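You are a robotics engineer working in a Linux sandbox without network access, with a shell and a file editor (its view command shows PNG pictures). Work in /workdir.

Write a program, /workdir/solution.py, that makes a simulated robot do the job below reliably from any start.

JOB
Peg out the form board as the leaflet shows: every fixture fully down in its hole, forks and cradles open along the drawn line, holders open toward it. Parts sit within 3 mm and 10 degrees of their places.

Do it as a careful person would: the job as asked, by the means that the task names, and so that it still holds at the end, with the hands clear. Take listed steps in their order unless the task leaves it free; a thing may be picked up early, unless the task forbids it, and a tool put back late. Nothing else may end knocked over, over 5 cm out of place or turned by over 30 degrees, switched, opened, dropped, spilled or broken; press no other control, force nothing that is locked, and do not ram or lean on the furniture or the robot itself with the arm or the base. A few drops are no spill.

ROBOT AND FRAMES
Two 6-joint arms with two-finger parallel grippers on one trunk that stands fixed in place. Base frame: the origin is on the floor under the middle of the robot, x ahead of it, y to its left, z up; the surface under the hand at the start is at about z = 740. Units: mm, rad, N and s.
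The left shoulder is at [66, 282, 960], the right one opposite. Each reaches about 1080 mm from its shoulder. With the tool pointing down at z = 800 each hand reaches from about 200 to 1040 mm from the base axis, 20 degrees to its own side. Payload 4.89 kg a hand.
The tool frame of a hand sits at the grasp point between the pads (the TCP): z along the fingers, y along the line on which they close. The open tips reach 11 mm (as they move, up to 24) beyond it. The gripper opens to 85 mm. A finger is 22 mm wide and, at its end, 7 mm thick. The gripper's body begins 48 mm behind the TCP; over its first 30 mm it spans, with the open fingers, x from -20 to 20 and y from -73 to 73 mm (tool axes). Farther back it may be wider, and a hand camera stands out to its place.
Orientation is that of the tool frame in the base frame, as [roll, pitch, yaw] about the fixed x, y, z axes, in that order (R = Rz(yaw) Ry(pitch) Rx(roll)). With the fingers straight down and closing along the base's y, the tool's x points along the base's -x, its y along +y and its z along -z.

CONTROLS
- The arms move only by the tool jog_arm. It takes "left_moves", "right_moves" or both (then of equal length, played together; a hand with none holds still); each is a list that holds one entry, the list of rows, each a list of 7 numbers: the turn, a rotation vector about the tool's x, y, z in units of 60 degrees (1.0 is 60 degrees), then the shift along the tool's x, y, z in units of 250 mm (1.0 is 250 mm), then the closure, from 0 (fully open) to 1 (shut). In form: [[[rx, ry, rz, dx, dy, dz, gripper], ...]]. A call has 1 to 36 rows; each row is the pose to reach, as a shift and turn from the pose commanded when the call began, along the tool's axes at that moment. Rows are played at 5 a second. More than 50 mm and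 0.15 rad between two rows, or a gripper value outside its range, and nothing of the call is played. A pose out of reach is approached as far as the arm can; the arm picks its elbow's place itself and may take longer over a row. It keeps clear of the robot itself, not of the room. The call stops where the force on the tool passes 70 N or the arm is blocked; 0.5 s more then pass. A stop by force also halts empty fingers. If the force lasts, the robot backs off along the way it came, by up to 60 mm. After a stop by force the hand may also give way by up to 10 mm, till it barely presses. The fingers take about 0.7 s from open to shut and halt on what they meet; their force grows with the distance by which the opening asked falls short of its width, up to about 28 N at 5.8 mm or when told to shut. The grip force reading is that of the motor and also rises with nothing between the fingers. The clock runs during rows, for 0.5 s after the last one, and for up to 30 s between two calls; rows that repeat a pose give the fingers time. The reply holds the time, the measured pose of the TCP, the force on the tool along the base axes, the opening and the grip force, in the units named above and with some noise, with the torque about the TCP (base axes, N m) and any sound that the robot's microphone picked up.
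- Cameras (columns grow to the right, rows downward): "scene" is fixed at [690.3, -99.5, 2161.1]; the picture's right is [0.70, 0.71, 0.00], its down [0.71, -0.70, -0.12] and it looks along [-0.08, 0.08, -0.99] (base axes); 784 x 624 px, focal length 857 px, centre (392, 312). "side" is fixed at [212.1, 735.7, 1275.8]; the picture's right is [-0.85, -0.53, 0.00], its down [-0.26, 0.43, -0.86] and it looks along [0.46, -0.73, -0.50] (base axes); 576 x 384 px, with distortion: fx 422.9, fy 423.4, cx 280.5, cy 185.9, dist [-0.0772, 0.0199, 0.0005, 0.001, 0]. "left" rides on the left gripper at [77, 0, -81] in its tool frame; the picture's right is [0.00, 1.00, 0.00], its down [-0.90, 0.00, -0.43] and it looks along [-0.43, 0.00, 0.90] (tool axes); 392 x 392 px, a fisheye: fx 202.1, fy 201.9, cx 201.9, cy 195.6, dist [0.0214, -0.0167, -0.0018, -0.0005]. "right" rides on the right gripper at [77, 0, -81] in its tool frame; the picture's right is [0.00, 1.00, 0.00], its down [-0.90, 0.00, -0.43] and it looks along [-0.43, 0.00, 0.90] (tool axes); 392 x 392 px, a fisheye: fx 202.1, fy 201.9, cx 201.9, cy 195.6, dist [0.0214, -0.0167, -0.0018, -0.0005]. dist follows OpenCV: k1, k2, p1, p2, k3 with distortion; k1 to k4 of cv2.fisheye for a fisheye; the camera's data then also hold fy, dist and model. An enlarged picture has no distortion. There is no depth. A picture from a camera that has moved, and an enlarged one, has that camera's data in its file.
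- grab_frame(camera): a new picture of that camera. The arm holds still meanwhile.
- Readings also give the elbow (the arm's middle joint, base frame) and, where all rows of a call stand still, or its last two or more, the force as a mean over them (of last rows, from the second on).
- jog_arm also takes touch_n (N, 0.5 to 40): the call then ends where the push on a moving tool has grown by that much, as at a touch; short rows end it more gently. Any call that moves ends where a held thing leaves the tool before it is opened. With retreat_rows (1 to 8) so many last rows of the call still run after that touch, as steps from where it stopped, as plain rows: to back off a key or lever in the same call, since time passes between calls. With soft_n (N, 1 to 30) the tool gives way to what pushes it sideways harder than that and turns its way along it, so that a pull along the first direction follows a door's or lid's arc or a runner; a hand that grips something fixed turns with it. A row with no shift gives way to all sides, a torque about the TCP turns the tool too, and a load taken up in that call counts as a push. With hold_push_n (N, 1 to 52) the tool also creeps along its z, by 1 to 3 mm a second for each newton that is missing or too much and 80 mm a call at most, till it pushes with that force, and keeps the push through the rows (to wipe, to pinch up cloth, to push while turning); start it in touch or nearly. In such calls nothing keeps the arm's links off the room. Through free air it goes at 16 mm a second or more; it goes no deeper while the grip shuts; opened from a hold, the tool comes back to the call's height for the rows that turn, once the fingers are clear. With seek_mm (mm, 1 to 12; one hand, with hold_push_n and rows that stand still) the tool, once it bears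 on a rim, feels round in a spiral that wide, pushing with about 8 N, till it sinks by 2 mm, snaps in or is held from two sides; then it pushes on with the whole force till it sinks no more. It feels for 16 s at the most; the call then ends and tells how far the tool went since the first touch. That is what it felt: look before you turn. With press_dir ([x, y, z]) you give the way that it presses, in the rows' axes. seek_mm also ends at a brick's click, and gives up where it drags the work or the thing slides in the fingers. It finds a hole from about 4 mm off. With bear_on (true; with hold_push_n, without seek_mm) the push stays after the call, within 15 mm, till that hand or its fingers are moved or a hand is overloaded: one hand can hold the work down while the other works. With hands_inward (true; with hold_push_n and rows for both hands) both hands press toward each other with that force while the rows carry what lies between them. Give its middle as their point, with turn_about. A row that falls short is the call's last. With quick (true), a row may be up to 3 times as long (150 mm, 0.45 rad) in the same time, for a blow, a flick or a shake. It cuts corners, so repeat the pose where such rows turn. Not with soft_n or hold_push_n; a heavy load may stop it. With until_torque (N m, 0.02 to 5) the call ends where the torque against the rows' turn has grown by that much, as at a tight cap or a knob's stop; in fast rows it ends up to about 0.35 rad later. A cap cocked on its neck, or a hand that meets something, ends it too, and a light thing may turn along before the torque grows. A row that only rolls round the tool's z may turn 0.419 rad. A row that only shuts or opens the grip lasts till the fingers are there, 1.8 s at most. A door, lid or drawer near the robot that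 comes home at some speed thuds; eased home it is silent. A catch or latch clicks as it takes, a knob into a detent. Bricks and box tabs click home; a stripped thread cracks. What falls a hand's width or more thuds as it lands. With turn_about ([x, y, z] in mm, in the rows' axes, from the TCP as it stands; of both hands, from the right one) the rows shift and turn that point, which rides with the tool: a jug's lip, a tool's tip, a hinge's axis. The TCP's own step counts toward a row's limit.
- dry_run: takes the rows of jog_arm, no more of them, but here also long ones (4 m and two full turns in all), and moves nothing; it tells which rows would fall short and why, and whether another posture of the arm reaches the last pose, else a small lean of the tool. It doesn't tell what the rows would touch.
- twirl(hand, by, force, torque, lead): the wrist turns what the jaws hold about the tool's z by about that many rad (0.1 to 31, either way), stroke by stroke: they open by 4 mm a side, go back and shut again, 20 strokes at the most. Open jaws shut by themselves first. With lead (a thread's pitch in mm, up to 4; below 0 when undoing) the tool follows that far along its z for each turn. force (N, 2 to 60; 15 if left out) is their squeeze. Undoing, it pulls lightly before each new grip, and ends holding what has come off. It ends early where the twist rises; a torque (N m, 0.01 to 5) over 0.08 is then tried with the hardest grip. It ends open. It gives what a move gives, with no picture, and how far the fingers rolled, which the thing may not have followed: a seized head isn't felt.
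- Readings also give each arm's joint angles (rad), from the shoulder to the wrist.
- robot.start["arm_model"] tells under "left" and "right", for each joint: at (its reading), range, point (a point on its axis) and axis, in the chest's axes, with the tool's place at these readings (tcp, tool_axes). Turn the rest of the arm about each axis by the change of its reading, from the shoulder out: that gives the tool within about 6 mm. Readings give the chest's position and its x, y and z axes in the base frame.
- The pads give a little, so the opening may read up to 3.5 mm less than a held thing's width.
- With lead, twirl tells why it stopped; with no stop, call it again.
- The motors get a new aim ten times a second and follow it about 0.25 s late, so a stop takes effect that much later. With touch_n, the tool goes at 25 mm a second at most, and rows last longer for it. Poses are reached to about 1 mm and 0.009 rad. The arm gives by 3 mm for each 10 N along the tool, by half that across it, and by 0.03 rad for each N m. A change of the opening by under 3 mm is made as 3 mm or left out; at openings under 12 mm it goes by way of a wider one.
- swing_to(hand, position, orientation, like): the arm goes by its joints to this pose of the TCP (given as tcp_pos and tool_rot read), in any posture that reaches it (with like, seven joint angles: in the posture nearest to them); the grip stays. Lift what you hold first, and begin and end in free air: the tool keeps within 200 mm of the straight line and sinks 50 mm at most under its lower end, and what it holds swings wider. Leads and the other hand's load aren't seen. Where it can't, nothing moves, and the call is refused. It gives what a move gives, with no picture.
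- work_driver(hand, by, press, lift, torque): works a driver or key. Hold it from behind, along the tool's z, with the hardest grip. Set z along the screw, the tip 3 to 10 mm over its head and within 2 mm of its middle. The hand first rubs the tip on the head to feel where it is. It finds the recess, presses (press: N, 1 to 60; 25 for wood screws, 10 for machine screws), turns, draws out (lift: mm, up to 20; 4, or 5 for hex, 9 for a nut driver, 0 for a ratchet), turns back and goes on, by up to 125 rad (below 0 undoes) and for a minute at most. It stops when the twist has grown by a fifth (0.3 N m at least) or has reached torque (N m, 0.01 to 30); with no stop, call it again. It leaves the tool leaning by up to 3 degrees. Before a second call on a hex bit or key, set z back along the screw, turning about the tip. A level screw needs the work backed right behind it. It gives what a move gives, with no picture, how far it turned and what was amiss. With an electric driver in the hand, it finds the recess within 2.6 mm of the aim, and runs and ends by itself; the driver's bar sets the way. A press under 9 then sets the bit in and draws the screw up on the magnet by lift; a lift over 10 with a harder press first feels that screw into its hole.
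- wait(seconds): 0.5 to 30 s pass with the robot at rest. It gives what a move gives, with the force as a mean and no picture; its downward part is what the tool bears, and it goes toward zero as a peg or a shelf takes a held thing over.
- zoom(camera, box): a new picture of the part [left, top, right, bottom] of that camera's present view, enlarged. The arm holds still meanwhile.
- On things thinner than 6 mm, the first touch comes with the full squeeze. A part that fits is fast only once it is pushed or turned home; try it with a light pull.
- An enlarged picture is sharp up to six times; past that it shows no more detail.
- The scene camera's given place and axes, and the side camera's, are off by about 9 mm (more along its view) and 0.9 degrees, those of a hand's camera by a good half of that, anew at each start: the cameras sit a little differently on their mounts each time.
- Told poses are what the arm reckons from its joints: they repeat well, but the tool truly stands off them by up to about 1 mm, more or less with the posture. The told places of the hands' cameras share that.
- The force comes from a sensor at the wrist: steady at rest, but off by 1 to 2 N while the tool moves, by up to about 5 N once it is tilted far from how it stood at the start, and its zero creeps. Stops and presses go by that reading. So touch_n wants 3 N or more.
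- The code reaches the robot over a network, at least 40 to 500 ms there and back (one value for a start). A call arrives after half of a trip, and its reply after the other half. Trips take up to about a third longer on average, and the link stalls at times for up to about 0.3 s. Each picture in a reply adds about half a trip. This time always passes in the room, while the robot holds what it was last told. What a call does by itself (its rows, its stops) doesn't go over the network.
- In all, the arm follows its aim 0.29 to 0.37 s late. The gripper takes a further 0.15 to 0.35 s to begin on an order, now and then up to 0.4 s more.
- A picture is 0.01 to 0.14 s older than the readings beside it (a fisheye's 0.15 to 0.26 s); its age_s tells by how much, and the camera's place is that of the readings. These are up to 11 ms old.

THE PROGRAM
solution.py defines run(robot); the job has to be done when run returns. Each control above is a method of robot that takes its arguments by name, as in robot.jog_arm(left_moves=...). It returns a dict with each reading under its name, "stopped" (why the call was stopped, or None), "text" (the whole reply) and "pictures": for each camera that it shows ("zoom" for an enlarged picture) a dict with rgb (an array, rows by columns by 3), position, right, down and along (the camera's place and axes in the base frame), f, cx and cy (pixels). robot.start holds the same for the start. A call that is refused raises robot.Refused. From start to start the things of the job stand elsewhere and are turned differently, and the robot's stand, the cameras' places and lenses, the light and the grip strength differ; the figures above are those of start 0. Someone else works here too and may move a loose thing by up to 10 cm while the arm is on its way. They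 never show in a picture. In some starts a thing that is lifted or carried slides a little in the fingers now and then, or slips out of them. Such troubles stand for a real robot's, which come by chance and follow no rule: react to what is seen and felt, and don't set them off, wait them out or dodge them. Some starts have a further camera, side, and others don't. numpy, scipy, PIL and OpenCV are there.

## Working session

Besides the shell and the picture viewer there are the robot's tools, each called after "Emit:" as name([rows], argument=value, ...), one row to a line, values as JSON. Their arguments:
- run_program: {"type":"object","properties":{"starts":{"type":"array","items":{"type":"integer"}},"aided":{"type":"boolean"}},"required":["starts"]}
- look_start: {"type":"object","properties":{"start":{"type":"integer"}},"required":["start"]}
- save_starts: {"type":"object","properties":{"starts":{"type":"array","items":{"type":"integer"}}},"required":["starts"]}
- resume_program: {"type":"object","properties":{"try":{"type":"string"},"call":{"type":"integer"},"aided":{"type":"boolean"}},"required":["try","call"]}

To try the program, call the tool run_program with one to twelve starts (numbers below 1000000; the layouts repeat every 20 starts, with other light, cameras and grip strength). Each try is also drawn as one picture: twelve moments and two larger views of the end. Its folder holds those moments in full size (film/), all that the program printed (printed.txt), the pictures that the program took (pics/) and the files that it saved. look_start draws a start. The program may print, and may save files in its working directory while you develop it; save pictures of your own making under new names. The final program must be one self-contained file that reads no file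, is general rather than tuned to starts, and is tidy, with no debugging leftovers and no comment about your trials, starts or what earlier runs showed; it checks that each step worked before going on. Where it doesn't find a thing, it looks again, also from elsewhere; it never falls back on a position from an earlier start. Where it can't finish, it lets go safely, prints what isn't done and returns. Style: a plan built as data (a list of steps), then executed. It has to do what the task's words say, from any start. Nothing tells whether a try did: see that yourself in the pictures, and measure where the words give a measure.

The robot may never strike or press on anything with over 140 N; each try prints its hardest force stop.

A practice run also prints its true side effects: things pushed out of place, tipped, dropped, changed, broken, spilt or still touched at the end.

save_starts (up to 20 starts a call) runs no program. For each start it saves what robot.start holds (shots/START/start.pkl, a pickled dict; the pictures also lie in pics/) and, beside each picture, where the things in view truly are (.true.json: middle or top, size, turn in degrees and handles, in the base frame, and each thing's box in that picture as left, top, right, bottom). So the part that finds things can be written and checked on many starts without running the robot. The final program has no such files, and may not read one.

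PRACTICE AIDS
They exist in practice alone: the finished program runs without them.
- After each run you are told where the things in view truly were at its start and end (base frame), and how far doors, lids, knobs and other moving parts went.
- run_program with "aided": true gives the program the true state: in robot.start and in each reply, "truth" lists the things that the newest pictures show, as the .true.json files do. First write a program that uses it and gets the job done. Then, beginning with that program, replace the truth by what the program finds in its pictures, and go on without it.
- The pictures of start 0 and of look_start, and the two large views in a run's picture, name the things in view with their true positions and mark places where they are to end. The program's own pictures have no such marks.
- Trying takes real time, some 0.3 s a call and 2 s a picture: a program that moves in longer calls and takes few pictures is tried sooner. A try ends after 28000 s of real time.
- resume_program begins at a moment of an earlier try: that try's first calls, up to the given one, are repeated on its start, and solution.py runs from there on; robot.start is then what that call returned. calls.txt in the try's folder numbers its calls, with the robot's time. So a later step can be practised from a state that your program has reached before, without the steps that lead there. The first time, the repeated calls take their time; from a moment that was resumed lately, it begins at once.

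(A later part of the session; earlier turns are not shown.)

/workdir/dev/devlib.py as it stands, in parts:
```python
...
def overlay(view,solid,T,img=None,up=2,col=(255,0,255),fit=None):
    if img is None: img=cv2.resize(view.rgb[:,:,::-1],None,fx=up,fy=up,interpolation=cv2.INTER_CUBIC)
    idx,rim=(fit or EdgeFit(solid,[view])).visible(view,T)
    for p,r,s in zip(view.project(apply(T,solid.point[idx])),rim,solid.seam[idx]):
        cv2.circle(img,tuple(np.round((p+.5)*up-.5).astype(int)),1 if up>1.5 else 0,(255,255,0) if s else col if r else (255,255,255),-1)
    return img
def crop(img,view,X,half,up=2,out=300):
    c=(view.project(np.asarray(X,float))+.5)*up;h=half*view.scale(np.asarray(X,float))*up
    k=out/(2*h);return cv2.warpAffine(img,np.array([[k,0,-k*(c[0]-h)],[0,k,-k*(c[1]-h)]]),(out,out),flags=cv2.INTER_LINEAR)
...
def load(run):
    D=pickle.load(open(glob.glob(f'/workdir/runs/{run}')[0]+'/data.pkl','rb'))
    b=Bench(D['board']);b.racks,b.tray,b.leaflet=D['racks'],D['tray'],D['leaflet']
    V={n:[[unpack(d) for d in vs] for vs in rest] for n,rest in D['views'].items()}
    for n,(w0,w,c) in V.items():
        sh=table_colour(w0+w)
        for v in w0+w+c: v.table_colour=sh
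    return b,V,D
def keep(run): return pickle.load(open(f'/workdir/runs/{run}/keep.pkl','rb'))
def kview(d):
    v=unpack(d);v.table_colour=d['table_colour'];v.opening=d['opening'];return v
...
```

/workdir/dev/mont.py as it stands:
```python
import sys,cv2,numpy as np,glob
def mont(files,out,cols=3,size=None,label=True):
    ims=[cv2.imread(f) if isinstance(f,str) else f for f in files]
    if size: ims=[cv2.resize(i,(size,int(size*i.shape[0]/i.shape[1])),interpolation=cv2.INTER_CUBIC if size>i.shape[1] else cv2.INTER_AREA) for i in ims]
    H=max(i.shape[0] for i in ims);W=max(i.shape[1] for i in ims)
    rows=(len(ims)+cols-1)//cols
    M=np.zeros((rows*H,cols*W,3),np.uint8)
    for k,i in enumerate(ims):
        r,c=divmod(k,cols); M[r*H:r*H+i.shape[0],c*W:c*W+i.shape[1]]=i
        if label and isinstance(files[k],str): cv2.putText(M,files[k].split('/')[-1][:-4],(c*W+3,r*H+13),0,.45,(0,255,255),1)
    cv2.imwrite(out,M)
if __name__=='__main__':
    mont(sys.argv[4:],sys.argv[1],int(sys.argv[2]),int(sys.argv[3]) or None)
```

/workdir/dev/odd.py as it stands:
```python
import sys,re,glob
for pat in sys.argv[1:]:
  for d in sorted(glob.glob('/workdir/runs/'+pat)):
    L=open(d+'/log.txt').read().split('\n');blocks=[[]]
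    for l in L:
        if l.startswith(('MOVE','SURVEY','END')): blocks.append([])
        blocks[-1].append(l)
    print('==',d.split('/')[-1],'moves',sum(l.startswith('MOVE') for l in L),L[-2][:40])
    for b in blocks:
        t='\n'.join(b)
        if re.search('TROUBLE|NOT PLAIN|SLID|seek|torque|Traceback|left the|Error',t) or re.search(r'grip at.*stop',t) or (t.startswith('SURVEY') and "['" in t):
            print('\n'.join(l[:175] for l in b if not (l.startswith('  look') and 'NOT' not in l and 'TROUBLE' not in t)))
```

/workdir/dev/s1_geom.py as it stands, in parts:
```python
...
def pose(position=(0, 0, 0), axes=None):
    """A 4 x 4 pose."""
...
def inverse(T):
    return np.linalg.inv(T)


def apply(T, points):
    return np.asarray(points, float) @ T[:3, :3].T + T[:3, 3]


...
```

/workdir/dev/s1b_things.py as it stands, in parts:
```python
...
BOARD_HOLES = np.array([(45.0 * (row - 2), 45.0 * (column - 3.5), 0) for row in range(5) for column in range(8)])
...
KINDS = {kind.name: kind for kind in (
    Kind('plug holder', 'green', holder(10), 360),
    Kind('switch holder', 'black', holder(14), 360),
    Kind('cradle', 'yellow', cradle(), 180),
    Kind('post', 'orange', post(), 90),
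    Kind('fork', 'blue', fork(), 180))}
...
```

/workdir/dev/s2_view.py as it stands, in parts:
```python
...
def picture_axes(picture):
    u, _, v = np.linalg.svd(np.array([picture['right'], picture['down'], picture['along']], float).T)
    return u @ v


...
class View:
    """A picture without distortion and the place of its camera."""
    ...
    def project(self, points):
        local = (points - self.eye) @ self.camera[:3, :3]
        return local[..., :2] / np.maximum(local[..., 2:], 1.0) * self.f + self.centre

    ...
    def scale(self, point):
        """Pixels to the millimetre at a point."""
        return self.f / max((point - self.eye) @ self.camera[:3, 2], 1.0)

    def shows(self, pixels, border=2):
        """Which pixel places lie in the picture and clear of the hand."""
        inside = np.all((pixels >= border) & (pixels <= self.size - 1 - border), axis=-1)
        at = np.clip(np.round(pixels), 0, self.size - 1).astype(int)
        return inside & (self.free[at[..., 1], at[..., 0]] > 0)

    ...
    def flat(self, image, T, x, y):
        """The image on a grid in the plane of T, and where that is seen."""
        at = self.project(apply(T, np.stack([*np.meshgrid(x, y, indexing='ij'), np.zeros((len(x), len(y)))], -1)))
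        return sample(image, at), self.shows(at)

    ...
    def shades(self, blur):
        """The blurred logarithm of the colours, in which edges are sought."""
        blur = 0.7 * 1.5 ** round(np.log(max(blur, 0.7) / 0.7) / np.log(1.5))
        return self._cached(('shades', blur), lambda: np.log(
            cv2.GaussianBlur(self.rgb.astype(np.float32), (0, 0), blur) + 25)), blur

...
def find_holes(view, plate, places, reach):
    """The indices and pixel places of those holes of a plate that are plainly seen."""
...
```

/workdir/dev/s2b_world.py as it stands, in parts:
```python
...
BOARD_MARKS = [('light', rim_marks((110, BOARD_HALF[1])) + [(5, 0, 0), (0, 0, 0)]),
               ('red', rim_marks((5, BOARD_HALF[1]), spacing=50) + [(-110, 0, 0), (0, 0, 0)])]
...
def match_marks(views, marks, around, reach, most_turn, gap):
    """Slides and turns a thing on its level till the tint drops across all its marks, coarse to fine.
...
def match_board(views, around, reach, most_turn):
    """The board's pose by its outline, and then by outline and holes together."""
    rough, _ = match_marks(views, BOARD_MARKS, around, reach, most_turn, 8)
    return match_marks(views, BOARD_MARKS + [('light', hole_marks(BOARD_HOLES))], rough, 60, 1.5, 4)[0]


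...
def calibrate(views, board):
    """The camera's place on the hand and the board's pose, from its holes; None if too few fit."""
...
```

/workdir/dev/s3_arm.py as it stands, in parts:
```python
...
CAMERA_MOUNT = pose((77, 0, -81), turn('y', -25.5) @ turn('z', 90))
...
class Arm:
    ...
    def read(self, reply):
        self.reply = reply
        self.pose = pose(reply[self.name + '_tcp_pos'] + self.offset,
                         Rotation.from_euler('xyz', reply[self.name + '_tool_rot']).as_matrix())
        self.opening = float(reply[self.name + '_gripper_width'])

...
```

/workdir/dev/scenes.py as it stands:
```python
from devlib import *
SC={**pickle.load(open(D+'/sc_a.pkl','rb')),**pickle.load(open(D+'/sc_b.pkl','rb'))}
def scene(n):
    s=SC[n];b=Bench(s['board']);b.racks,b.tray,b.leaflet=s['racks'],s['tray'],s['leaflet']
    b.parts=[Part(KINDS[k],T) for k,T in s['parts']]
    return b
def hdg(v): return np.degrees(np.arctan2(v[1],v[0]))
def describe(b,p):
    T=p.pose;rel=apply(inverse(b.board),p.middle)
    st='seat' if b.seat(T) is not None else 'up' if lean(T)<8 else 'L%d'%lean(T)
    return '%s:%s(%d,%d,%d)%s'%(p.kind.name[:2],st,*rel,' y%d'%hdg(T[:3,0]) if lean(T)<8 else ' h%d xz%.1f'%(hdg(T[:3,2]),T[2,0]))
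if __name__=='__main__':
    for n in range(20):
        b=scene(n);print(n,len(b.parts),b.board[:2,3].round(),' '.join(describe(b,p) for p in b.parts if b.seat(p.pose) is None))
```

```bash
cd /workdir/dev; python3 odd.py '015_start34' '015_start37' | grep -v "^     un" | cut -c1-190 | awk '/^MOVE/{keep=($0!~/po:up/)} /^==|^SURVEY/{keep=1} keep'; cat /tmp/d1.txt; ls ../runs/015_start33/pics | grep png | tr '\n' ' '
```

```text
== 015_start34 moves 26 END real 1025 cpu 150 pics 201
MOVE t301 l sw:seat(83,295,12) y-179 -> T(-90,-157) c0.30 w28/38 tilt 0/0 tipz 9 cam 0
  grip at (0.2,0.7,-0.1)r(0.1,0.1,0.2) w38.0 
  hand w28.1 #16 s55 o0.57 c0.66 (-0.1,0.1,-0.0)r(-0.0,-0.0,-0.0) NOT PLAIN
  board (-0.2,0.0,0.0) -0.01 3
  lower (0.0,0.3,0.5) stop
MOVE t502 l cr:L90(-30,205,-7) h-28 xz-0.0 -> table(-205,-7) c4.86 w30/40 tilt 1/0 tipz 13 cam 0
  look#29 s100 o0.87 c0.96 (0.7,-0.5,0.0)r(0.0,-0.0,-0.2) 
  grip at (0.2,0.9,-0.5)r(-0.1,-0.2,-0.1) w39.9 
    play [] t528 z3.7 w0.0  the force on the tool passed its limit at 70 N (t
  TROUBLE the part was not gripped [[-30.0, 205.0, -7.0]]
SURVEY#30 [ 14. 315.] 24 parts 19 -> 19 fitted 6 ['cr:L90(-59,206,-7) h-13 xz-0.0']
== 015_start37 moves 23 END real 1099 cpu 166 pics 252
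MOVE t481 l cr:L89(5,416,-7) h118 xz-0.0 -> T(90,112) c1.90 w26/36 tilt 45/45 tipz 13 cam -71
  look#27 s-70 o0.02 c0.00 (-0.2,-0.1,0.0)r(0.0,0.0,-0.3) NOT PLAIN
  TROUBLE the part was not where it had been [[5.0, 416.0, -7.0]]
SURVEY#28 [ 16. 315.] 24 parts 19 -> 19 fitted 7 ['cr:L89(-88,432,-7) h117 xz-0.0']
MOVE t862 r fo:seat(28,-294,19) y87 -> T(45,-68) c0.33 w20/30 tilt 1/0 tipz 12 cam 0
  look#56 s91 o0.94 c0.99 (0.3,-0.4,-0.0)r(-0.0,0.1,0.1) 
  grip at (0.0,-0.5,-0.3)r(-0.0,-0.0,0.4) w29.9 
  hand w20.0 #57 s12 o0.47 c0.66 (-0.0,0.2,6.0)r(-0.1,22.1,0.1) NOT PLAIN
  board (0.0,-0.1,0.0) 0.26 4
  lower (-0.3,0.4,22.0) stop
    play ['hold_push_n'] t896 z-0.2 w20.0 None
    play ['hold_push_n', 'seek_mm'] t912 z0.1 w20.0 None
    play ['hold_push_n', 'until_torque'] t914 z0.2 w20.0 None
    play ['hold_push_n', 'until_torque'] t917 z-0.2 w20.0 None
    play ['hold_push_n', 'until_torque'] t919 z0.1 w20.0 None
    play ['hold_push_n'] t921 z0.0 w20.0 None
  hand w20.0 #58 s13 o0.45 c0.66 (0.6,0.1,5.9)r(0.0,22.9,-0.0) NOT PLAIN
  board (0.1,0.2,0.0) -0.14 4
  lower (0.6,-0.1,21.9) stop
    play ['hold_push_n'] t938 z-0.2 w20.0 None
    play ['hold_push_n', 'seek_mm'] t955 z0.0 w20.0 None
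    play ['hold_push_n', 'until_torque'] t956 z0.1 w20.0 None
    play ['hold_push_n', 'until_torque'] t960 z0.0 w20.0 None
    play ['hold_push_n', 'until_torque'] t962 z0.0 w20.0 None
    play ['hold_push_n'] t964 z0.0 w20.0 None
  hand w20.0 #59 s11 o0.41 c0.62 (-0.6,0.3,8.8)r(-0.1,20.4,0.1) NOT PLAIN
  board (-0.3,-0.3,0.0) -0.07 4
  lower (0.7,0.5,21.9) stop
    play ['hold_push_n'] t980 z-0.2 w20.0 None
    play ['hold_push_n', 'seek_mm'] t997 z0.2 w20.0 None
    play ['hold_push_n', 'until_torque'] t999 z-0.1 w20.0 None
    play ['hold_push_n', 'until_torque'] t1000 z-0.1 w20.0  the torque grew by the amount asked; the commande
    play ['hold_push_n'] t1002 z0.0 w20.0 None
    play ['hold_push_n', 'until_torque'] t1004 z0.1 w20.0 None
    play ['hold_push_n', 'until_torque'] t1007 z-0.1 w20.0 None
    play ['hold_push_n'] t1009 z0.0 w20.0 None
  lower (1.4,0.3,21.8) stop
  TROUBLE the peg did not go into its hole; it was put back [[29.0, -295.0, 3.0], [45.0, -67.0, 0.0]]
SURVEY#60 [  15. -315.] 24 parts 18 -> 19 fitted 16 ['fo:up(29,-313,32) y87']
  board (-0.2,0.1,0.0) -0.04 165
57 po:L180(-80,44,26) h-178 xz-0.0 OK F1.5 P5.6
177 fo:L89(64,-63,6) h108 xz1.0 OK F1.2 P5.5
board {'direct': 160, 'cleared': 2} 1279s
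000_left.png 000_right.png 000_scene.png 000_side.png 004_scene.png 012_zoom.png 013_zoom.png 016_zoom.png 018_zoom.png 021_zoom.png 023_zoom.png 026_zoom.png 028_zoom.png 031_zoom.png 034_zoom.png 035_zoom.png 038_zoom.png 040_zoom.png 043_zoom.png 045_zoom.png 048_zoom.png 050_zoom.png 053_zoom.png 056_zoom.png 057_zoom.png 059_zoom.png 062_zoom.png 064_zoom.png 067_zoom.png 069_zoom.png 072_zoom.png 074_zoom.png 
```

```bash
cd /workdir/dev; python3 - <<'E'
import cv2,glob,numpy as np,os
f=sorted(glob.glob('../runs/015_start33/pics/*_zoom.png'))[:9]
ims=[cv2.resize(cv2.imread(x),(300,300),interpolation=cv2.INTER_AREA) for x in f]
sc=sorted(glob.glob('../runs/015_start33/pics/*_scene.png'))
ims.append(cv2.resize(cv2.imread(sc[-1]),(300,300),interpolation=cv2.INTER_AREA))
cv2.imwrite('/tmp/a.png',np.vstack([np.hstack(ims[:5]),np.hstack(ims[5:])]))
E
```

```text
(no output)
```

View /tmp/a.png

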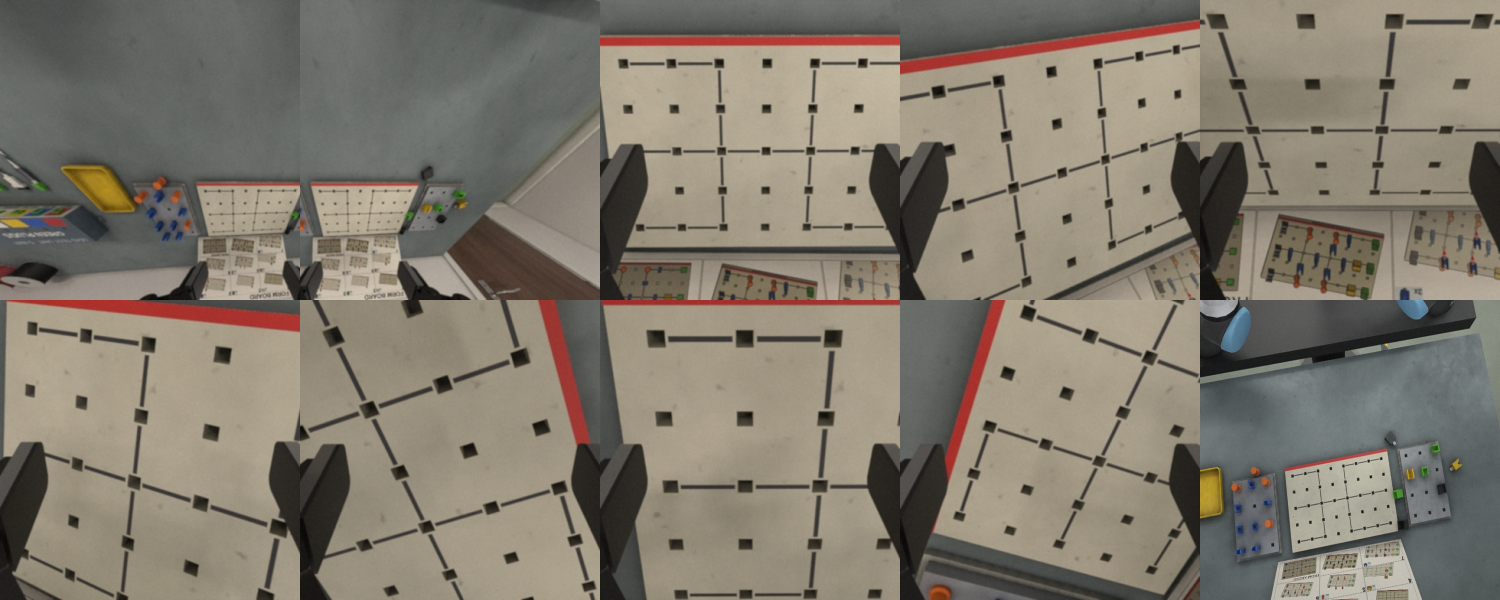

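```bash
cd /workdir/dev; cat >> devlib.py <<'E'
def picview(f,opening=85.3):
    j=json.load(open(f.replace('.png','.json')));j['rgb']=cv2.imread(f)[:,:,::-1].copy();cam=pose(j['position'],picture_axes(j))
    return View(j,cam) if 'scene' in f else View(j,cam,cam@inverse(CAMERA_MOUNT),opening)
def pics(run,pat): return sorted(glob.glob(f'/workdir/runs/{run}/pics/*_{pat}.png'),key=lambda f:int(os.path.basename(f).split('_')[0]))
E
cat > t_cal2.py <<'E'
from devlib import *
np.set_printoptions(precision=1,suppress=True)
for run in sys.argv[1:]:
    b0,drop=match_marks([picview(pics(run,'scene')[1])],BOARD_MARKS,pose((680,0,758)),220,25,14)
    Z=[picview(f) for f in pics(run,'zoom')[:9]]
    rough,_=match_marks(Z[:2],BOARD_MARKS,b0,50,5,8);b=match_board(Z[:2],b0,50,5)
    yaw=lambda T:round(np.degrees(np.arctan2(T[1,0],T[0,0])),1)
    n=[len(find_holes(v,b,BOARD_HOLES,12)[0]) for v in Z[2:]]
    r=calibrate(Z[2:],b)
    print(run,'scene',b0[:3,3],yaw(b0),'rough',rough[:3,3],yaw(rough),'fine',b[:3,3],yaw(b),n,r and r[1][:3,3])
E
OMP_NUM_THREADS=1 python3 t_cal2.py $(cd ../runs; ls -d 015_* 014_*)
```

```text
014_start24 scene [671.4  26.9 758. ] 0.0 rough [649.7  23.5 758. ] 0.0 fine [652.5  24.9 758. ] 0.0 [20, 15, 18, 9, 7, 9, 11] [654.3  28.8 757.6]
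014_start26 scene [748.6   4.9 758. ] -1.4 rough [747.9  21.  758. ] -0.1 fine [750.  21. 758.] -0.1 [2, 2, 2, 10, 7, 9, 9] [754.2  28.4 757.1]
014_start27 scene [709.4  34.3 758. ] 0.0 rough [705.9  40.6 758. ] 0.3 fine [708.7  41.3 758. ] 0.3 [19, 16, 12, 10, 7, 9, 11] [704.4  32.  757.6]
014_start28 scene [719.2  39.2 758. ] 0.0 rough [708.   33.6 758. ] -0.5 fine [709.4  32.9 758. ] -0.5 [16, 14, 8, 9, 8, 9, 12] [703.8  29.6 757.2]
014_start29 scene [618.8  71.  758. ] 0.5 rough [596.4  79.4 758. ] -0.3 fine [598.4  80.8 758. ] -0.3 [22, 17, 13, 10, 7, 9, 11] [604.5  81.5 757.8]
014_start30 scene [765.8 -28.2 758. ] -0.5 rough [763. -24. 758.] -0.2 fine [764.4 -23.3 758. ] 0.1 [15, 9, 11, 10, 8, 9, 13] [756.3 -21.3 757.5]
014_start31 scene [659.2 -66.1 758. ] 0.0 rough [649.4 -71.  758. ] 0.5 fine [650.8 -70.3 758. ] 0.5 [8, 9, 6, 10, 7, 9, 11] [654.7 -70.9 757.3]
014_start32 scene [653.  -25.7 758. ] 0.9 rough [655.1 -20.1 758. ] 0.9 fine [657.2 -19.4 758. ] 0.7 [18, 16, 11, 10, 7, 9, 11] [656.2 -20.3 757.6]
015_start33 scene [586.9 -30.6 758. ] -0.9 rough [605.8 -13.8 758. ] -0.1 fine [608.6 -15.2 758. ] -0.1 [0, 0, 2, 0, 0, 1, 0] [605.1 -17.9 756.8]
015_start34 scene [590.6 -71.  758. ] 0.9 rough [599. -69. 758.] 0.1 fine [602.5 -66.2 758. ] 0.1 [21, 17, 18, 10, 6, 9, 10] [605.2 -70.3 757. ]
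015_start35 scene [640.8 -52.7 758. ] 0.5 rough [658.3 -65.3 758. ] -0.1 fine [659.7 -66.  758. ] -0.3 [22, 18, 18, 10, 7, 9, 13] [656.3 -70.9 757.1]
015_start36 scene [704.5  33.1 758. ] 0.0 rough [715.7  28.9 758. ] -0.3 fine [717.8  28.9 758. ] -0.3 [22, 19, 18, 10, 8, 9, 13] [706.3  30.6 757.6]
015_start37 scene [615.1 -12.2 758. ] 0.0 rough [603.2 -14.3 758. ] 0.8 fine [604.6 -15.  758. ] 0.5 [22, 18, 12, 10, 6, 9, 12] [603.5 -19.1 757.2]
015_start38 scene [660.4  -1.2 758. ] 0.0 rough [654.1 -24.3 758. ] 0.0 fine [655.5 -24.3 758. ] 0.3 [21, 19, 17, 10, 7, 9, 13] [655.1 -18.6 757.7]
015_start39 scene [610.2 -72.3 758. ] 0.0 rough [594.8 -72.3 758. ] 0.3 fine [596.2 -72.3 758. ] -0.0 [21, 17, 15, 10, 7, 9, 11] [603.6 -71.1 757.4]
015_start47 scene [700.8  45.3 758. ] 0.9 rough [706.4  32.7 758. ] -0.4 fine [709.2  32.7 758. ] -0.4 [21, 16, 11, 10, 6, 9, 12] [706.7  31.8 758. ]
```

```bash
cd /workdir/dev; cat t_keep.py; OMP_NUM_THREADS=1 python3 t_keep.py 015_start37 54 57 59
```

```text
from devlib import *
# usage: t_keep.py run n n n ...   (raw, fit) pairs
K=keep(sys.argv[1]);ims=[]
for n in map(int,sys.argv[2:]):
    k=K[n];v=kview(k['views'][0]);kind=KINDS[k['kind']];mid=apply(k['after'],kind.solid.middle)
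    raw=cv2.resize(v.rgb[:,:,::-1],None,fx=3,fy=3,interpolation=cv2.INTER_CUBIC)
    g=(255*(raw/255.)**0.7).astype(np.uint8)
    ims.append(crop(g,v,mid,36,up=3,out=320))
    ims.append(crop(overlay(v,kind.solid,k['after'],img=g.copy(),up=3,fit=EdgeFit(kind.solid,[v],held=k['tag'][0]=='h')),v,mid,36,up=3,out=320))
    print(n,k['tag'],k['kind'],v.rgb.shape,'px/mm %.1f'%v.scale(mid))
mont(ims,'/tmp/a.png',4)
54 hand w20.0  fork (392, 392, 3) px/mm 3.0
57 hand w20.0  fork (392, 392, 3) px/mm 2.8
59 hand w20.0  fork (392, 392, 3) px/mm 2.8
```

View /tmp/a.png

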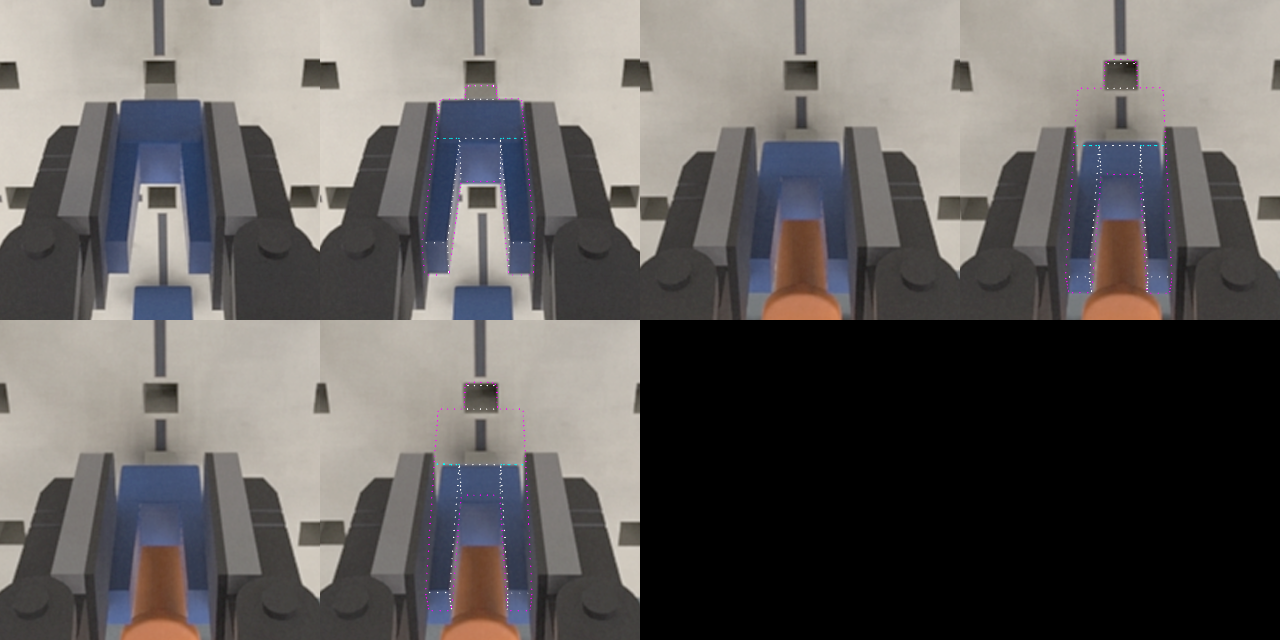

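```bash
cd /workdir/dev; grep -A8 "SURVEY#30" ../runs/015_start34/log.txt | cut -c1-150; grep -h -A7 "cr:L9.*c[45]\.[0-9]* w\(29\|30\|24\|23\)" ../runs/01[345]*/log.txt | cut -c1-150 | grep -v "^  board\|^     un\|^  look"; cat > t_dbg.py <<'E'
from devlib import *
K=keep('015_start34');ims=[]
for n in (29,31):
    k=K[n];v=kview(k['views'][0]);kind=KINDS[k['kind']];mid=apply(k['after'],kind.solid.middle)
    raw=cv2.resize(v.rgb[:,:,::-1],None,fx=3,fy=3,interpolation=cv2.INTER_CUBIC);g=(255*(raw/255.)**0.7).astype(np.uint8)
    ims.append(crop(overlay(v,kind.solid,k['after'],img=g.copy(),up=3),v,mid,50,up=3,out=450))
mont(ims,'/tmp/a.png',2)
E
OMP_NUM_THREADS=1 python3 t_dbg.py
```

```text
SURVEY#30 [ 14. 315.] 24 parts 19 -> 19 fitted 6 ['cr:L90(-59,206,-7) h-13 xz-0.0']
MOVE t554 l cr:L90(-59,206,-7) h-13 xz-0.0 -> table(-205,-7) c3.98 w27/37 tilt 2/0 tipz 13 cam 0
  look#31 s88 o0.91 c0.99 (0.3,-0.2,0.0)r(0.0,-0.0,0.4) 
  grip at (0.2,0.5,0.1)r(0.2,0.2,0.1) w39.9 
  lower (0.3,-0.4,-0.1) 
  look#32 s97 o0.95 c0.99 (-0.6,-0.5,0.0)r(-0.0,-0.0,-0.2) 
MOVE t601 l cr:L90(-28,428,-5) h69 xz-1.0 -> T(90,112) c1.61 w21/31 tilt 46/45 tipz 15 cam -71
  look#33 s104 o0.91 c1.00 (-0.3,-0.5,0.0)r(-0.0,-0.0,-0.3) 
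  grip at (-0.1,-0.1,0.6)r(-0.1,-0.3,0.1) w34.0 
MOVE t502 l cr:L90(-30,205,-7) h-28 xz-0.0 -> table(-205,-7) c4.86 w30/40 tilt 1/0 tipz 13 cam 0
  grip at (0.2,0.9,-0.5)r(-0.1,-0.2,-0.1) w39.9 
    play [] t528 z3.7 w0.0  the force on the tool passed its limit at 70 N (t
  TROUBLE the part was not gripped [[-30.0, 205.0, -7.0]]
SURVEY#30 [ 14. 315.] 24 parts 19 -> 19 fitted 6 ['cr:L90(-59,206,-7) h-13 xz-0.0']
MOVE t554 l cr:L90(-59,206,-7) h-13 xz-0.0 -> table(-205,-7) c3.98 w27/37 tilt 2/0 tipz 13 cam 0
```

View /tmp/a.png

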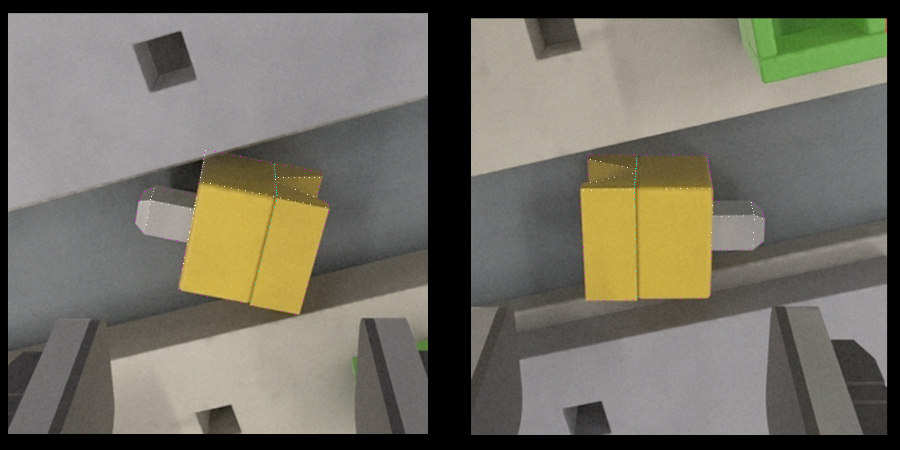

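```bash
cd /workdir/dev; cat > t_dbg.py <<'E'
from devlib import *
def widths(view,plate,dom):
    step, side,reach = 0.25, 18,12
    axis = np.arange(-reach - 8, reach + 8 + step / 2, step)
    log=view.shades(0.7)[0].mean(2);shades=log if dom=='log' else np.exp(log) if dom=='raw' else (np.exp(log)-25)**2.2
    out=[]
    for k in np.flatnonzero(view.shows(view.project(apply(plate, BOARD_HOLES)), border=6)):
        patch, seen = view.flat(log, plate @ pose(BOARD_HOLES[k]), axis, axis)
        contrast = cv2.blur(patch, (2 * side + 17,) * 2) - cv2.blur(patch, (2 * side - 1,) * 2)
        a, b = np.add(np.unravel_index(np.argmax(contrast[32:-32, 32:-32]), (len(axis) - 64,) * 2), 32)
        if contrast[a, b] < 0.12 or not seen[a - 26:a + 27, b - 26:b + 27].all(): continue
        patch=view.flat(shades, plate @ pose(BOARD_HOLES[k]), axis, axis)[0];rims=[]
        for image, across, along in ((patch, a, b), (patch.T, b, a)):
            for lane in (slice(along - 14, along - 8), slice(along + 9, along + 15)):
                slope = np.gradient(image[:, lane].mean(1))
                for sign in (-1, 1):
                    at = across + sign * side + np.arange(-7, 8)
                    weight = np.maximum(sign * slope[at], 0) ** 3 + 1e-12
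                    rims.append(axis[at] @ weight / weight.sum())
        out.append(np.diff(np.reshape(rims,(2,2,2)),axis=2).mean((1,2)))
    return np.median(out,0).round(1).tolist() if out else None
for run,c in (('015_start33',(605,-18,757)),('014_start26',(754,28,757)),('015_start34',(605,-70,757)),('015_start36',(706,30,757.5))):
    Z=[picview(f) for f in pics(run,'zoom')[2:9:2]]
    for dom in('log','raw','lin'): print(run,dom,[widths(v,pose(c),dom) for v in Z])
E
OMP_NUM_THREADS=1 python3 t_dbg.py
```

```text
015_start33 log [[7.8, 7.9], [7.6, 8.0], [8.0, 8.0], [8.0, 7.9]]
015_start33 raw [[8.3, 8.4], [8.1, 8.3], [8.3, 8.4], [8.3, 8.3]]
015_start33 lin [[9.0, 9.0], [8.8, 8.7], [8.7, 8.8], [8.8, 8.9]]
014_start26 log [[8.0, 8.2], [7.7, 8.3], [8.4, 8.4], [8.3, 8.2]]
014_start26 raw [[8.5, 8.6], [8.3, 8.6], [8.7, 8.8], [8.7, 8.7]]
014_start26 lin [[9.2, 9.3], [9.0, 9.0], [9.2, 9.2], [9.2, 9.2]]
015_start34 log [[9.0, 9.1], [9.1, 9.3], [9.2, 9.5], [9.2, 9.3]]
015_start34 raw [[9.4, 9.4], [9.5, 9.6], [9.6, 9.7], [9.5, 9.5]]
015_start34 lin [[9.8, 9.8], [9.9, 9.9], [9.9, 10.0], [9.8, 9.9]]
015_start36 log [[8.5, 8.5], [8.7, 8.8], [8.6, 8.7], [8.6, 8.6]]
015_start36 raw [[8.9, 8.9], [9.1, 9.1], [8.8, 9.0], [8.9, 8.9]]
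015_start36 lin [[9.2, 9.3], [9.5, 9.4], [9.1, 9.2], [9.2, 9.2]]
```

```bash
cd /workdir/dev; python3 - <<'E'
s=open('t_dbg.py').read()
s=s[:s.index("for run,c in")]+'''
rows=[]
for d in sorted(glob.glob('/workdir/runs/01[0-5]_*')):
    run=os.path.basename(d);n=int(run.split('start')[1]);Z=pics(run,'zoom')
    if len(Z)<9: continue
    from scenes import scene
    b=scene(n%20).board;V=[picview(f) for f in Z[:90]]
    out=[]
    wide=[i for i in range(len(V)-8) if V[i].f<330 and V[i+1].f<330 and np.allclose(V[i].eye,V[i+1].eye,atol=.5) and not np.allclose(V[i+2].eye,V[i].eye,atol=.5)]
    for i in wide[:2]:
        for dom in('raw',):
            w=[widths(v,b,dom) for v in V[i+5:i+8]];w=[x for x in w if x];out.append(round(float(np.mean(w)),2) if w else None)
        v=V[i+7];g=cv2.cvtColor(v.rgb,cv2.COLOR_RGB2GRAY).astype(np.float32);gx=np.abs(np.diff(cv2.GaussianBlur(g,(0,0),.5),axis=1));out.append('sh%.2f'%(np.percentile(gx,99.5)/np.median(g)))
    rows.append((n%20,run,out))
for r in sorted(rows): print(*r)
'''
open('t_dbg.py','w').write(s)
E
OMP_NUM_THREADS=1 python3 t_dbg.py
```

```text
0 012_start0 [9.07, 'sh0.34', 8.83, 'sh0.25']
1 013_start1 [9.58, 'sh0.27', 8.52, 'sh0.25']
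2 010_start2 [9.42, 'sh0.31', 9.3, 'sh0.38']
2 012_start2 [9.4, 'sh0.31', 9.33, 'sh0.38']
2 013_start2 [9.42, 'sh0.32', 9.32, 'sh0.38']
3 010_start3 [8.82, 'sh0.31', 8.53, 'sh0.27']
3 013_start3 [8.8, 'sh0.31', 8.55, 'sh0.27']
4 010_start4 [9.12, 'sh0.34', 8.87, 'sh0.29']
4 014_start24 [9.3, 'sh0.26', 8.83, 'sh0.21']
5 010_start5 [8.93, 'sh0.35', 8.55, 'sh0.35']
5 013_start5 [8.93, 'sh0.35', 8.58, 'sh0.35']
6 010_start6 [9.47, 'sh0.28', 9.13, 'sh0.35']
6 014_start26 [8.77, 'sh0.23', 8.38, 'sh0.33']
7 010_start7 [8.7, 'sh0.27', 8.65, 'sh0.28']
7 014_start27 [8.87, 'sh0.28', 9.65, 'sh0.30']
7 015_start47 [9.07, 'sh0.27', 8.67, 'sh0.27']
8 010_start8 [8.55, 'sh0.32', 9.47, 'sh0.33']
8 014_start28 [8.6, 'sh0.29', 8.8, 'sh0.39']
9 010_start9 [9.08, 'sh0.30', 8.67, 'sh0.34']
9 014_start29 [9.3, 'sh0.31', 8.87, 'sh0.36']
10 010_start10 [8.85, 'sh0.33', 8.72, 'sh0.26']
10 014_start30 [8.72, 'sh0.27', 8.25, 'sh0.35']
11 011_start11 [9.15, 'sh0.37', 8.85, 'sh0.33']
11 014_start31 [8.85, 'sh0.23', 10.0, 'sh0.23']
12 011_start12 [8.92, 'sh0.39', 9.38, 'sh0.30']
12 014_start32 [8.88, 'sh0.28', 8.82, 'sh0.30']
13 011_start13 [9.1, 'sh0.33', 9.05, 'sh0.36']
13 015_start33 [8.3, 'sh0.25', 8.28, 'sh0.25']
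14 011_start14 [8.73, 'sh0.34', 8.98, 'sh0.39']
14 015_start34 [9.58, 'sh0.37', 9.18, 'sh0.30']
15 011_start15 [8.93, 'sh0.27', 9.65, 'sh0.32']
15 015_start35 [8.98, 'sh0.41', 8.78, 'sh0.39']
16 011_start16 [9.23, 'sh0.33', 8.6, 'sh0.23']
16 015_start36 [8.85, 'sh0.35', 8.98, 'sh0.38']
17 011_start17 [8.92, 'sh0.25', 8.48, 'sh0.36']
17 015_start37 [8.88, 'sh0.30', 9.05, 'sh0.35']
18 011_start18 [9.05, 'sh0.42', 8.32, 'sh0.21']
18 015_start38 [9.05, 'sh0.33', 9.43, 'sh0.29']
19 011_start19 [8.7, 'sh0.33', 9.38, 'sh0.29']
19 015_start39 [9.23, 'sh0.33', 9.22, 'sh0.27']
```

```bash
cd /workdir/dev; cat > t_dbg2.py <<'E'
from scenes import *
ims=[]
for run,which in (('015_start33',0),('014_start31',1),('015_start34',0),('014_start30',1)):
    n=int(run.split('start')[1]);b=scene(n%20).board;V=[picview(f) for f in pics(run,'zoom')[:90]]
    wide=[i for i in range(len(V)-8) if V[i].f<330 and V[i+1].f<330 and np.allclose(V[i].eye,V[i+1].eye,atol=.5) and not np.allclose(V[i+2].eye,V[i].eye,atol=.5)]
    v=V[wide[which]+7];at=v.project(apply(b,BOARD_HOLES));k=np.argmin(np.linalg.norm(at-(196,150),axis=1))
    g=cv2.blur(v.rgb.mean(2).astype(np.float32),(11,11));x,y=at[k].astype(int);sub=g[y-22:y+23,x-22:x+23];dy,dx=np.unravel_index(sub.argmin(),sub.shape);x+=dx-22;y+=dy-22
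    print(run,'px/mm %.2f'%v.scale(apply(b,BOARD_HOLES[k])),v.rgb[y-16:y+17,x+6].mean(1).round().astype(int).tolist())
    ims.append(cv2.resize(v.rgb[y-30:y+30,x-30:x+30,::-1],(300,300),interpolation=cv2.INTER_NEAREST))
mont(ims,'/tmp/a.png',4)
E
OMP_NUM_THREADS=1 python3 t_dbg2.py
```

```text
015_start33 px/mm 2.50 [149, 150, 149, 148, 148, 149, 152, 151, 147, 123, 89, 75, 76, 79, 82, 82, 82, 81, 83, 83, 86, 88, 85, 85, 87, 89, 89, 90, 108, 139, 153, 154, 152]
014_start31 px/mm 2.47 [170, 171, 172, 170, 171, 170, 174, 176, 173, 159, 109, 59, 51, 54, 54, 54, 61, 62, 61, 62, 60, 62, 62, 62, 62, 62, 62, 64, 67, 72, 75, 105, 151]
015_start34 px/mm 2.51 [146, 145, 145, 144, 146, 145, 144, 147, 144, 149, 113, 79, 94, 103, 101, 101, 100, 99, 98, 95, 91, 91, 92, 91, 92, 90, 89, 87, 81, 78, 78, 97, 149]
014_start30 px/mm 1.85 [180, 181, 181, 181, 181, 179, 179, 180, 178, 178, 189, 143, 56, 44, 52, 59, 66, 67, 70, 72, 72, 73, 80, 101, 130, 160, 174, 180, 183, 180, 181, 180, 182]
```

View /tmp/a.png

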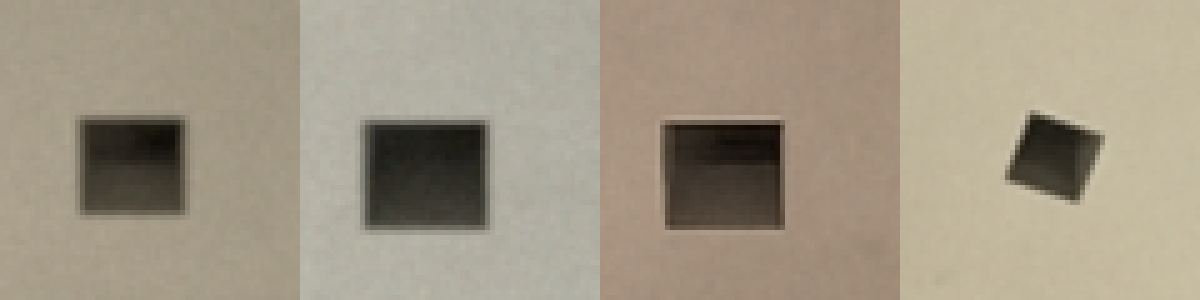

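```bash
cd /workdir/dev; cat > t_dbg2.py <<'E'
from scenes import *
for run in ('014_start31','015_start33'):
  n=int(run.split('start')[1]);b=scene(n%20).board;V=[picview(f) for f in pics(run,'zoom')[:90]]
  wide=[i for i in range(len(V)-8) if V[i].f<330 and V[i+1].f<330 and np.allclose(V[i].eye,V[i+1].eye,atol=.5) and not np.allclose(V[i+2].eye,V[i].eye,atol=.5)]
  for which in (0,1):
   for off in (2,4,7):
    v=V[wide[which]+off];g=v.rgb.mean(2).astype(np.float32)
    xs,ys=np.arange(-125,125,.25),np.arange(-190,190,.25);F,seen=v.flat(g,b,xs,ys)
    bg=cv2.dilate(cv2.blur(F,(5,5)),np.ones((61,61),np.uint8));m=((F<bg*.72)&seen).astype(np.uint8);m=cv2.morphologyEx(m,cv2.MORPH_OPEN,np.ones((20,20),np.uint8))
    _,_,st,c=cv2.connectedComponentsWithStats(m);o=[]
    for s,cc in zip(st,c):
        if 25<s[2]<48 and 25<s[3]<48: o.append((round((xs[int(cc[1])]+90)/45),round((ys[int(cc[0])]+157.5)/45),np.sqrt(s[4])/4,xs[int(cc[1])],ys[int(cc[0])]))
    o=np.array(o)
    print(run,'RL'[which],off,'pitch %.1f'%np.polyfit(o[:,1],o[:,4],1)[0],' '.join('%d%d:%.1f'%tuple(r[:3]) for r in o[:16]))
E
OMP_NUM_THREADS=1 python3 t_dbg2.py
```

```text
014_start31 R 2 pitch 45.0 05:9.1 04:9.1 02:9.1 03:9.0 00:8.9 01:9.0 15:9.1 13:9.1 14:9.2 11:9.1 12:9.0 10:9.0 25:9.0 23:9.0 24:9.0 21:8.9
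014_start31 R 4 pitch 44.8 05:8.8 04:9.1 02:9.1 03:9.2 15:9.1 13:9.1 14:9.0 12:8.9 25:8.8 24:8.9 23:8.9 22:8.8 34:8.9 35:8.9 33:8.9 32:8.8
014_start31 R 7 pitch 45.1 02:9.2 01:9.1 00:9.0 11:9.0 12:9.1 10:9.0 22:9.2 20:9.1 21:9.1
014_start31 L 2 pitch 47.9 06:9.7 07:9.7 04:9.7 05:9.7 02:9.7 03:9.7 17:9.7 14:9.7 15:9.8 16:9.6 12:9.7 13:9.8 26:9.9 23:9.7 24:9.7 25:9.7
014_start31 L 4 pitch 50.3 03:10.3 04:10.2 05:9.9 15:10.1 14:10.2 12:10.3 13:10.2 25:10.2 24:10.1 23:10.2 22:10.1 35:10.2 34:10.0 33:10.2 32:10.1 45:10.1
014_start31 L 7 pitch 50.7 06:10.1 07:10.3 05:10.3 16:10.2 17:10.3 15:10.3
015_start33 R 2 pitch 43.4 05:8.7 02:8.7 03:8.7 04:8.7 00:8.8 01:8.6 14:8.7 15:8.7 11:8.7 12:8.5 13:8.7 10:8.7 23:8.7 24:8.8 25:8.7 21:8.7
015_start33 R 4 pitch 42.2 02:8.5 03:8.4 04:8.5 05:8.4 13:8.7 14:8.6 15:8.5 12:8.6 24:8.4 25:8.6 22:8.5 23:8.4 35:8.4 33:8.4 34:8.4 32:8.3
015_start33 R 7 pitch 42.0 00:8.4 01:8.5 02:8.6 12:8.5 10:8.5 11:8.5 20:8.7 21:8.4 22:8.4
015_start33 L 2 pitch 43.3 04:8.7 05:8.7 00:8.7 01:8.8 02:8.7 03:8.6 15:8.7 12:8.7 13:8.6 14:8.8 10:8.7 11:8.8 24:8.7 25:8.7 22:8.6 23:8.7
015_start33 L 4 pitch 42.3 02:8.4 03:8.5 04:8.4 05:8.5 14:8.6 15:8.3 12:8.6 13:8.7 25:8.6 23:8.4 24:8.4 22:8.3 34:8.4 35:8.4 32:8.4 33:8.4
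015_start33 L 7 pitch 42.0 00:8.4 01:8.4 02:8.5 10:8.5 11:8.5 12:8.5 21:8.5 22:8.5 20:8.7
```

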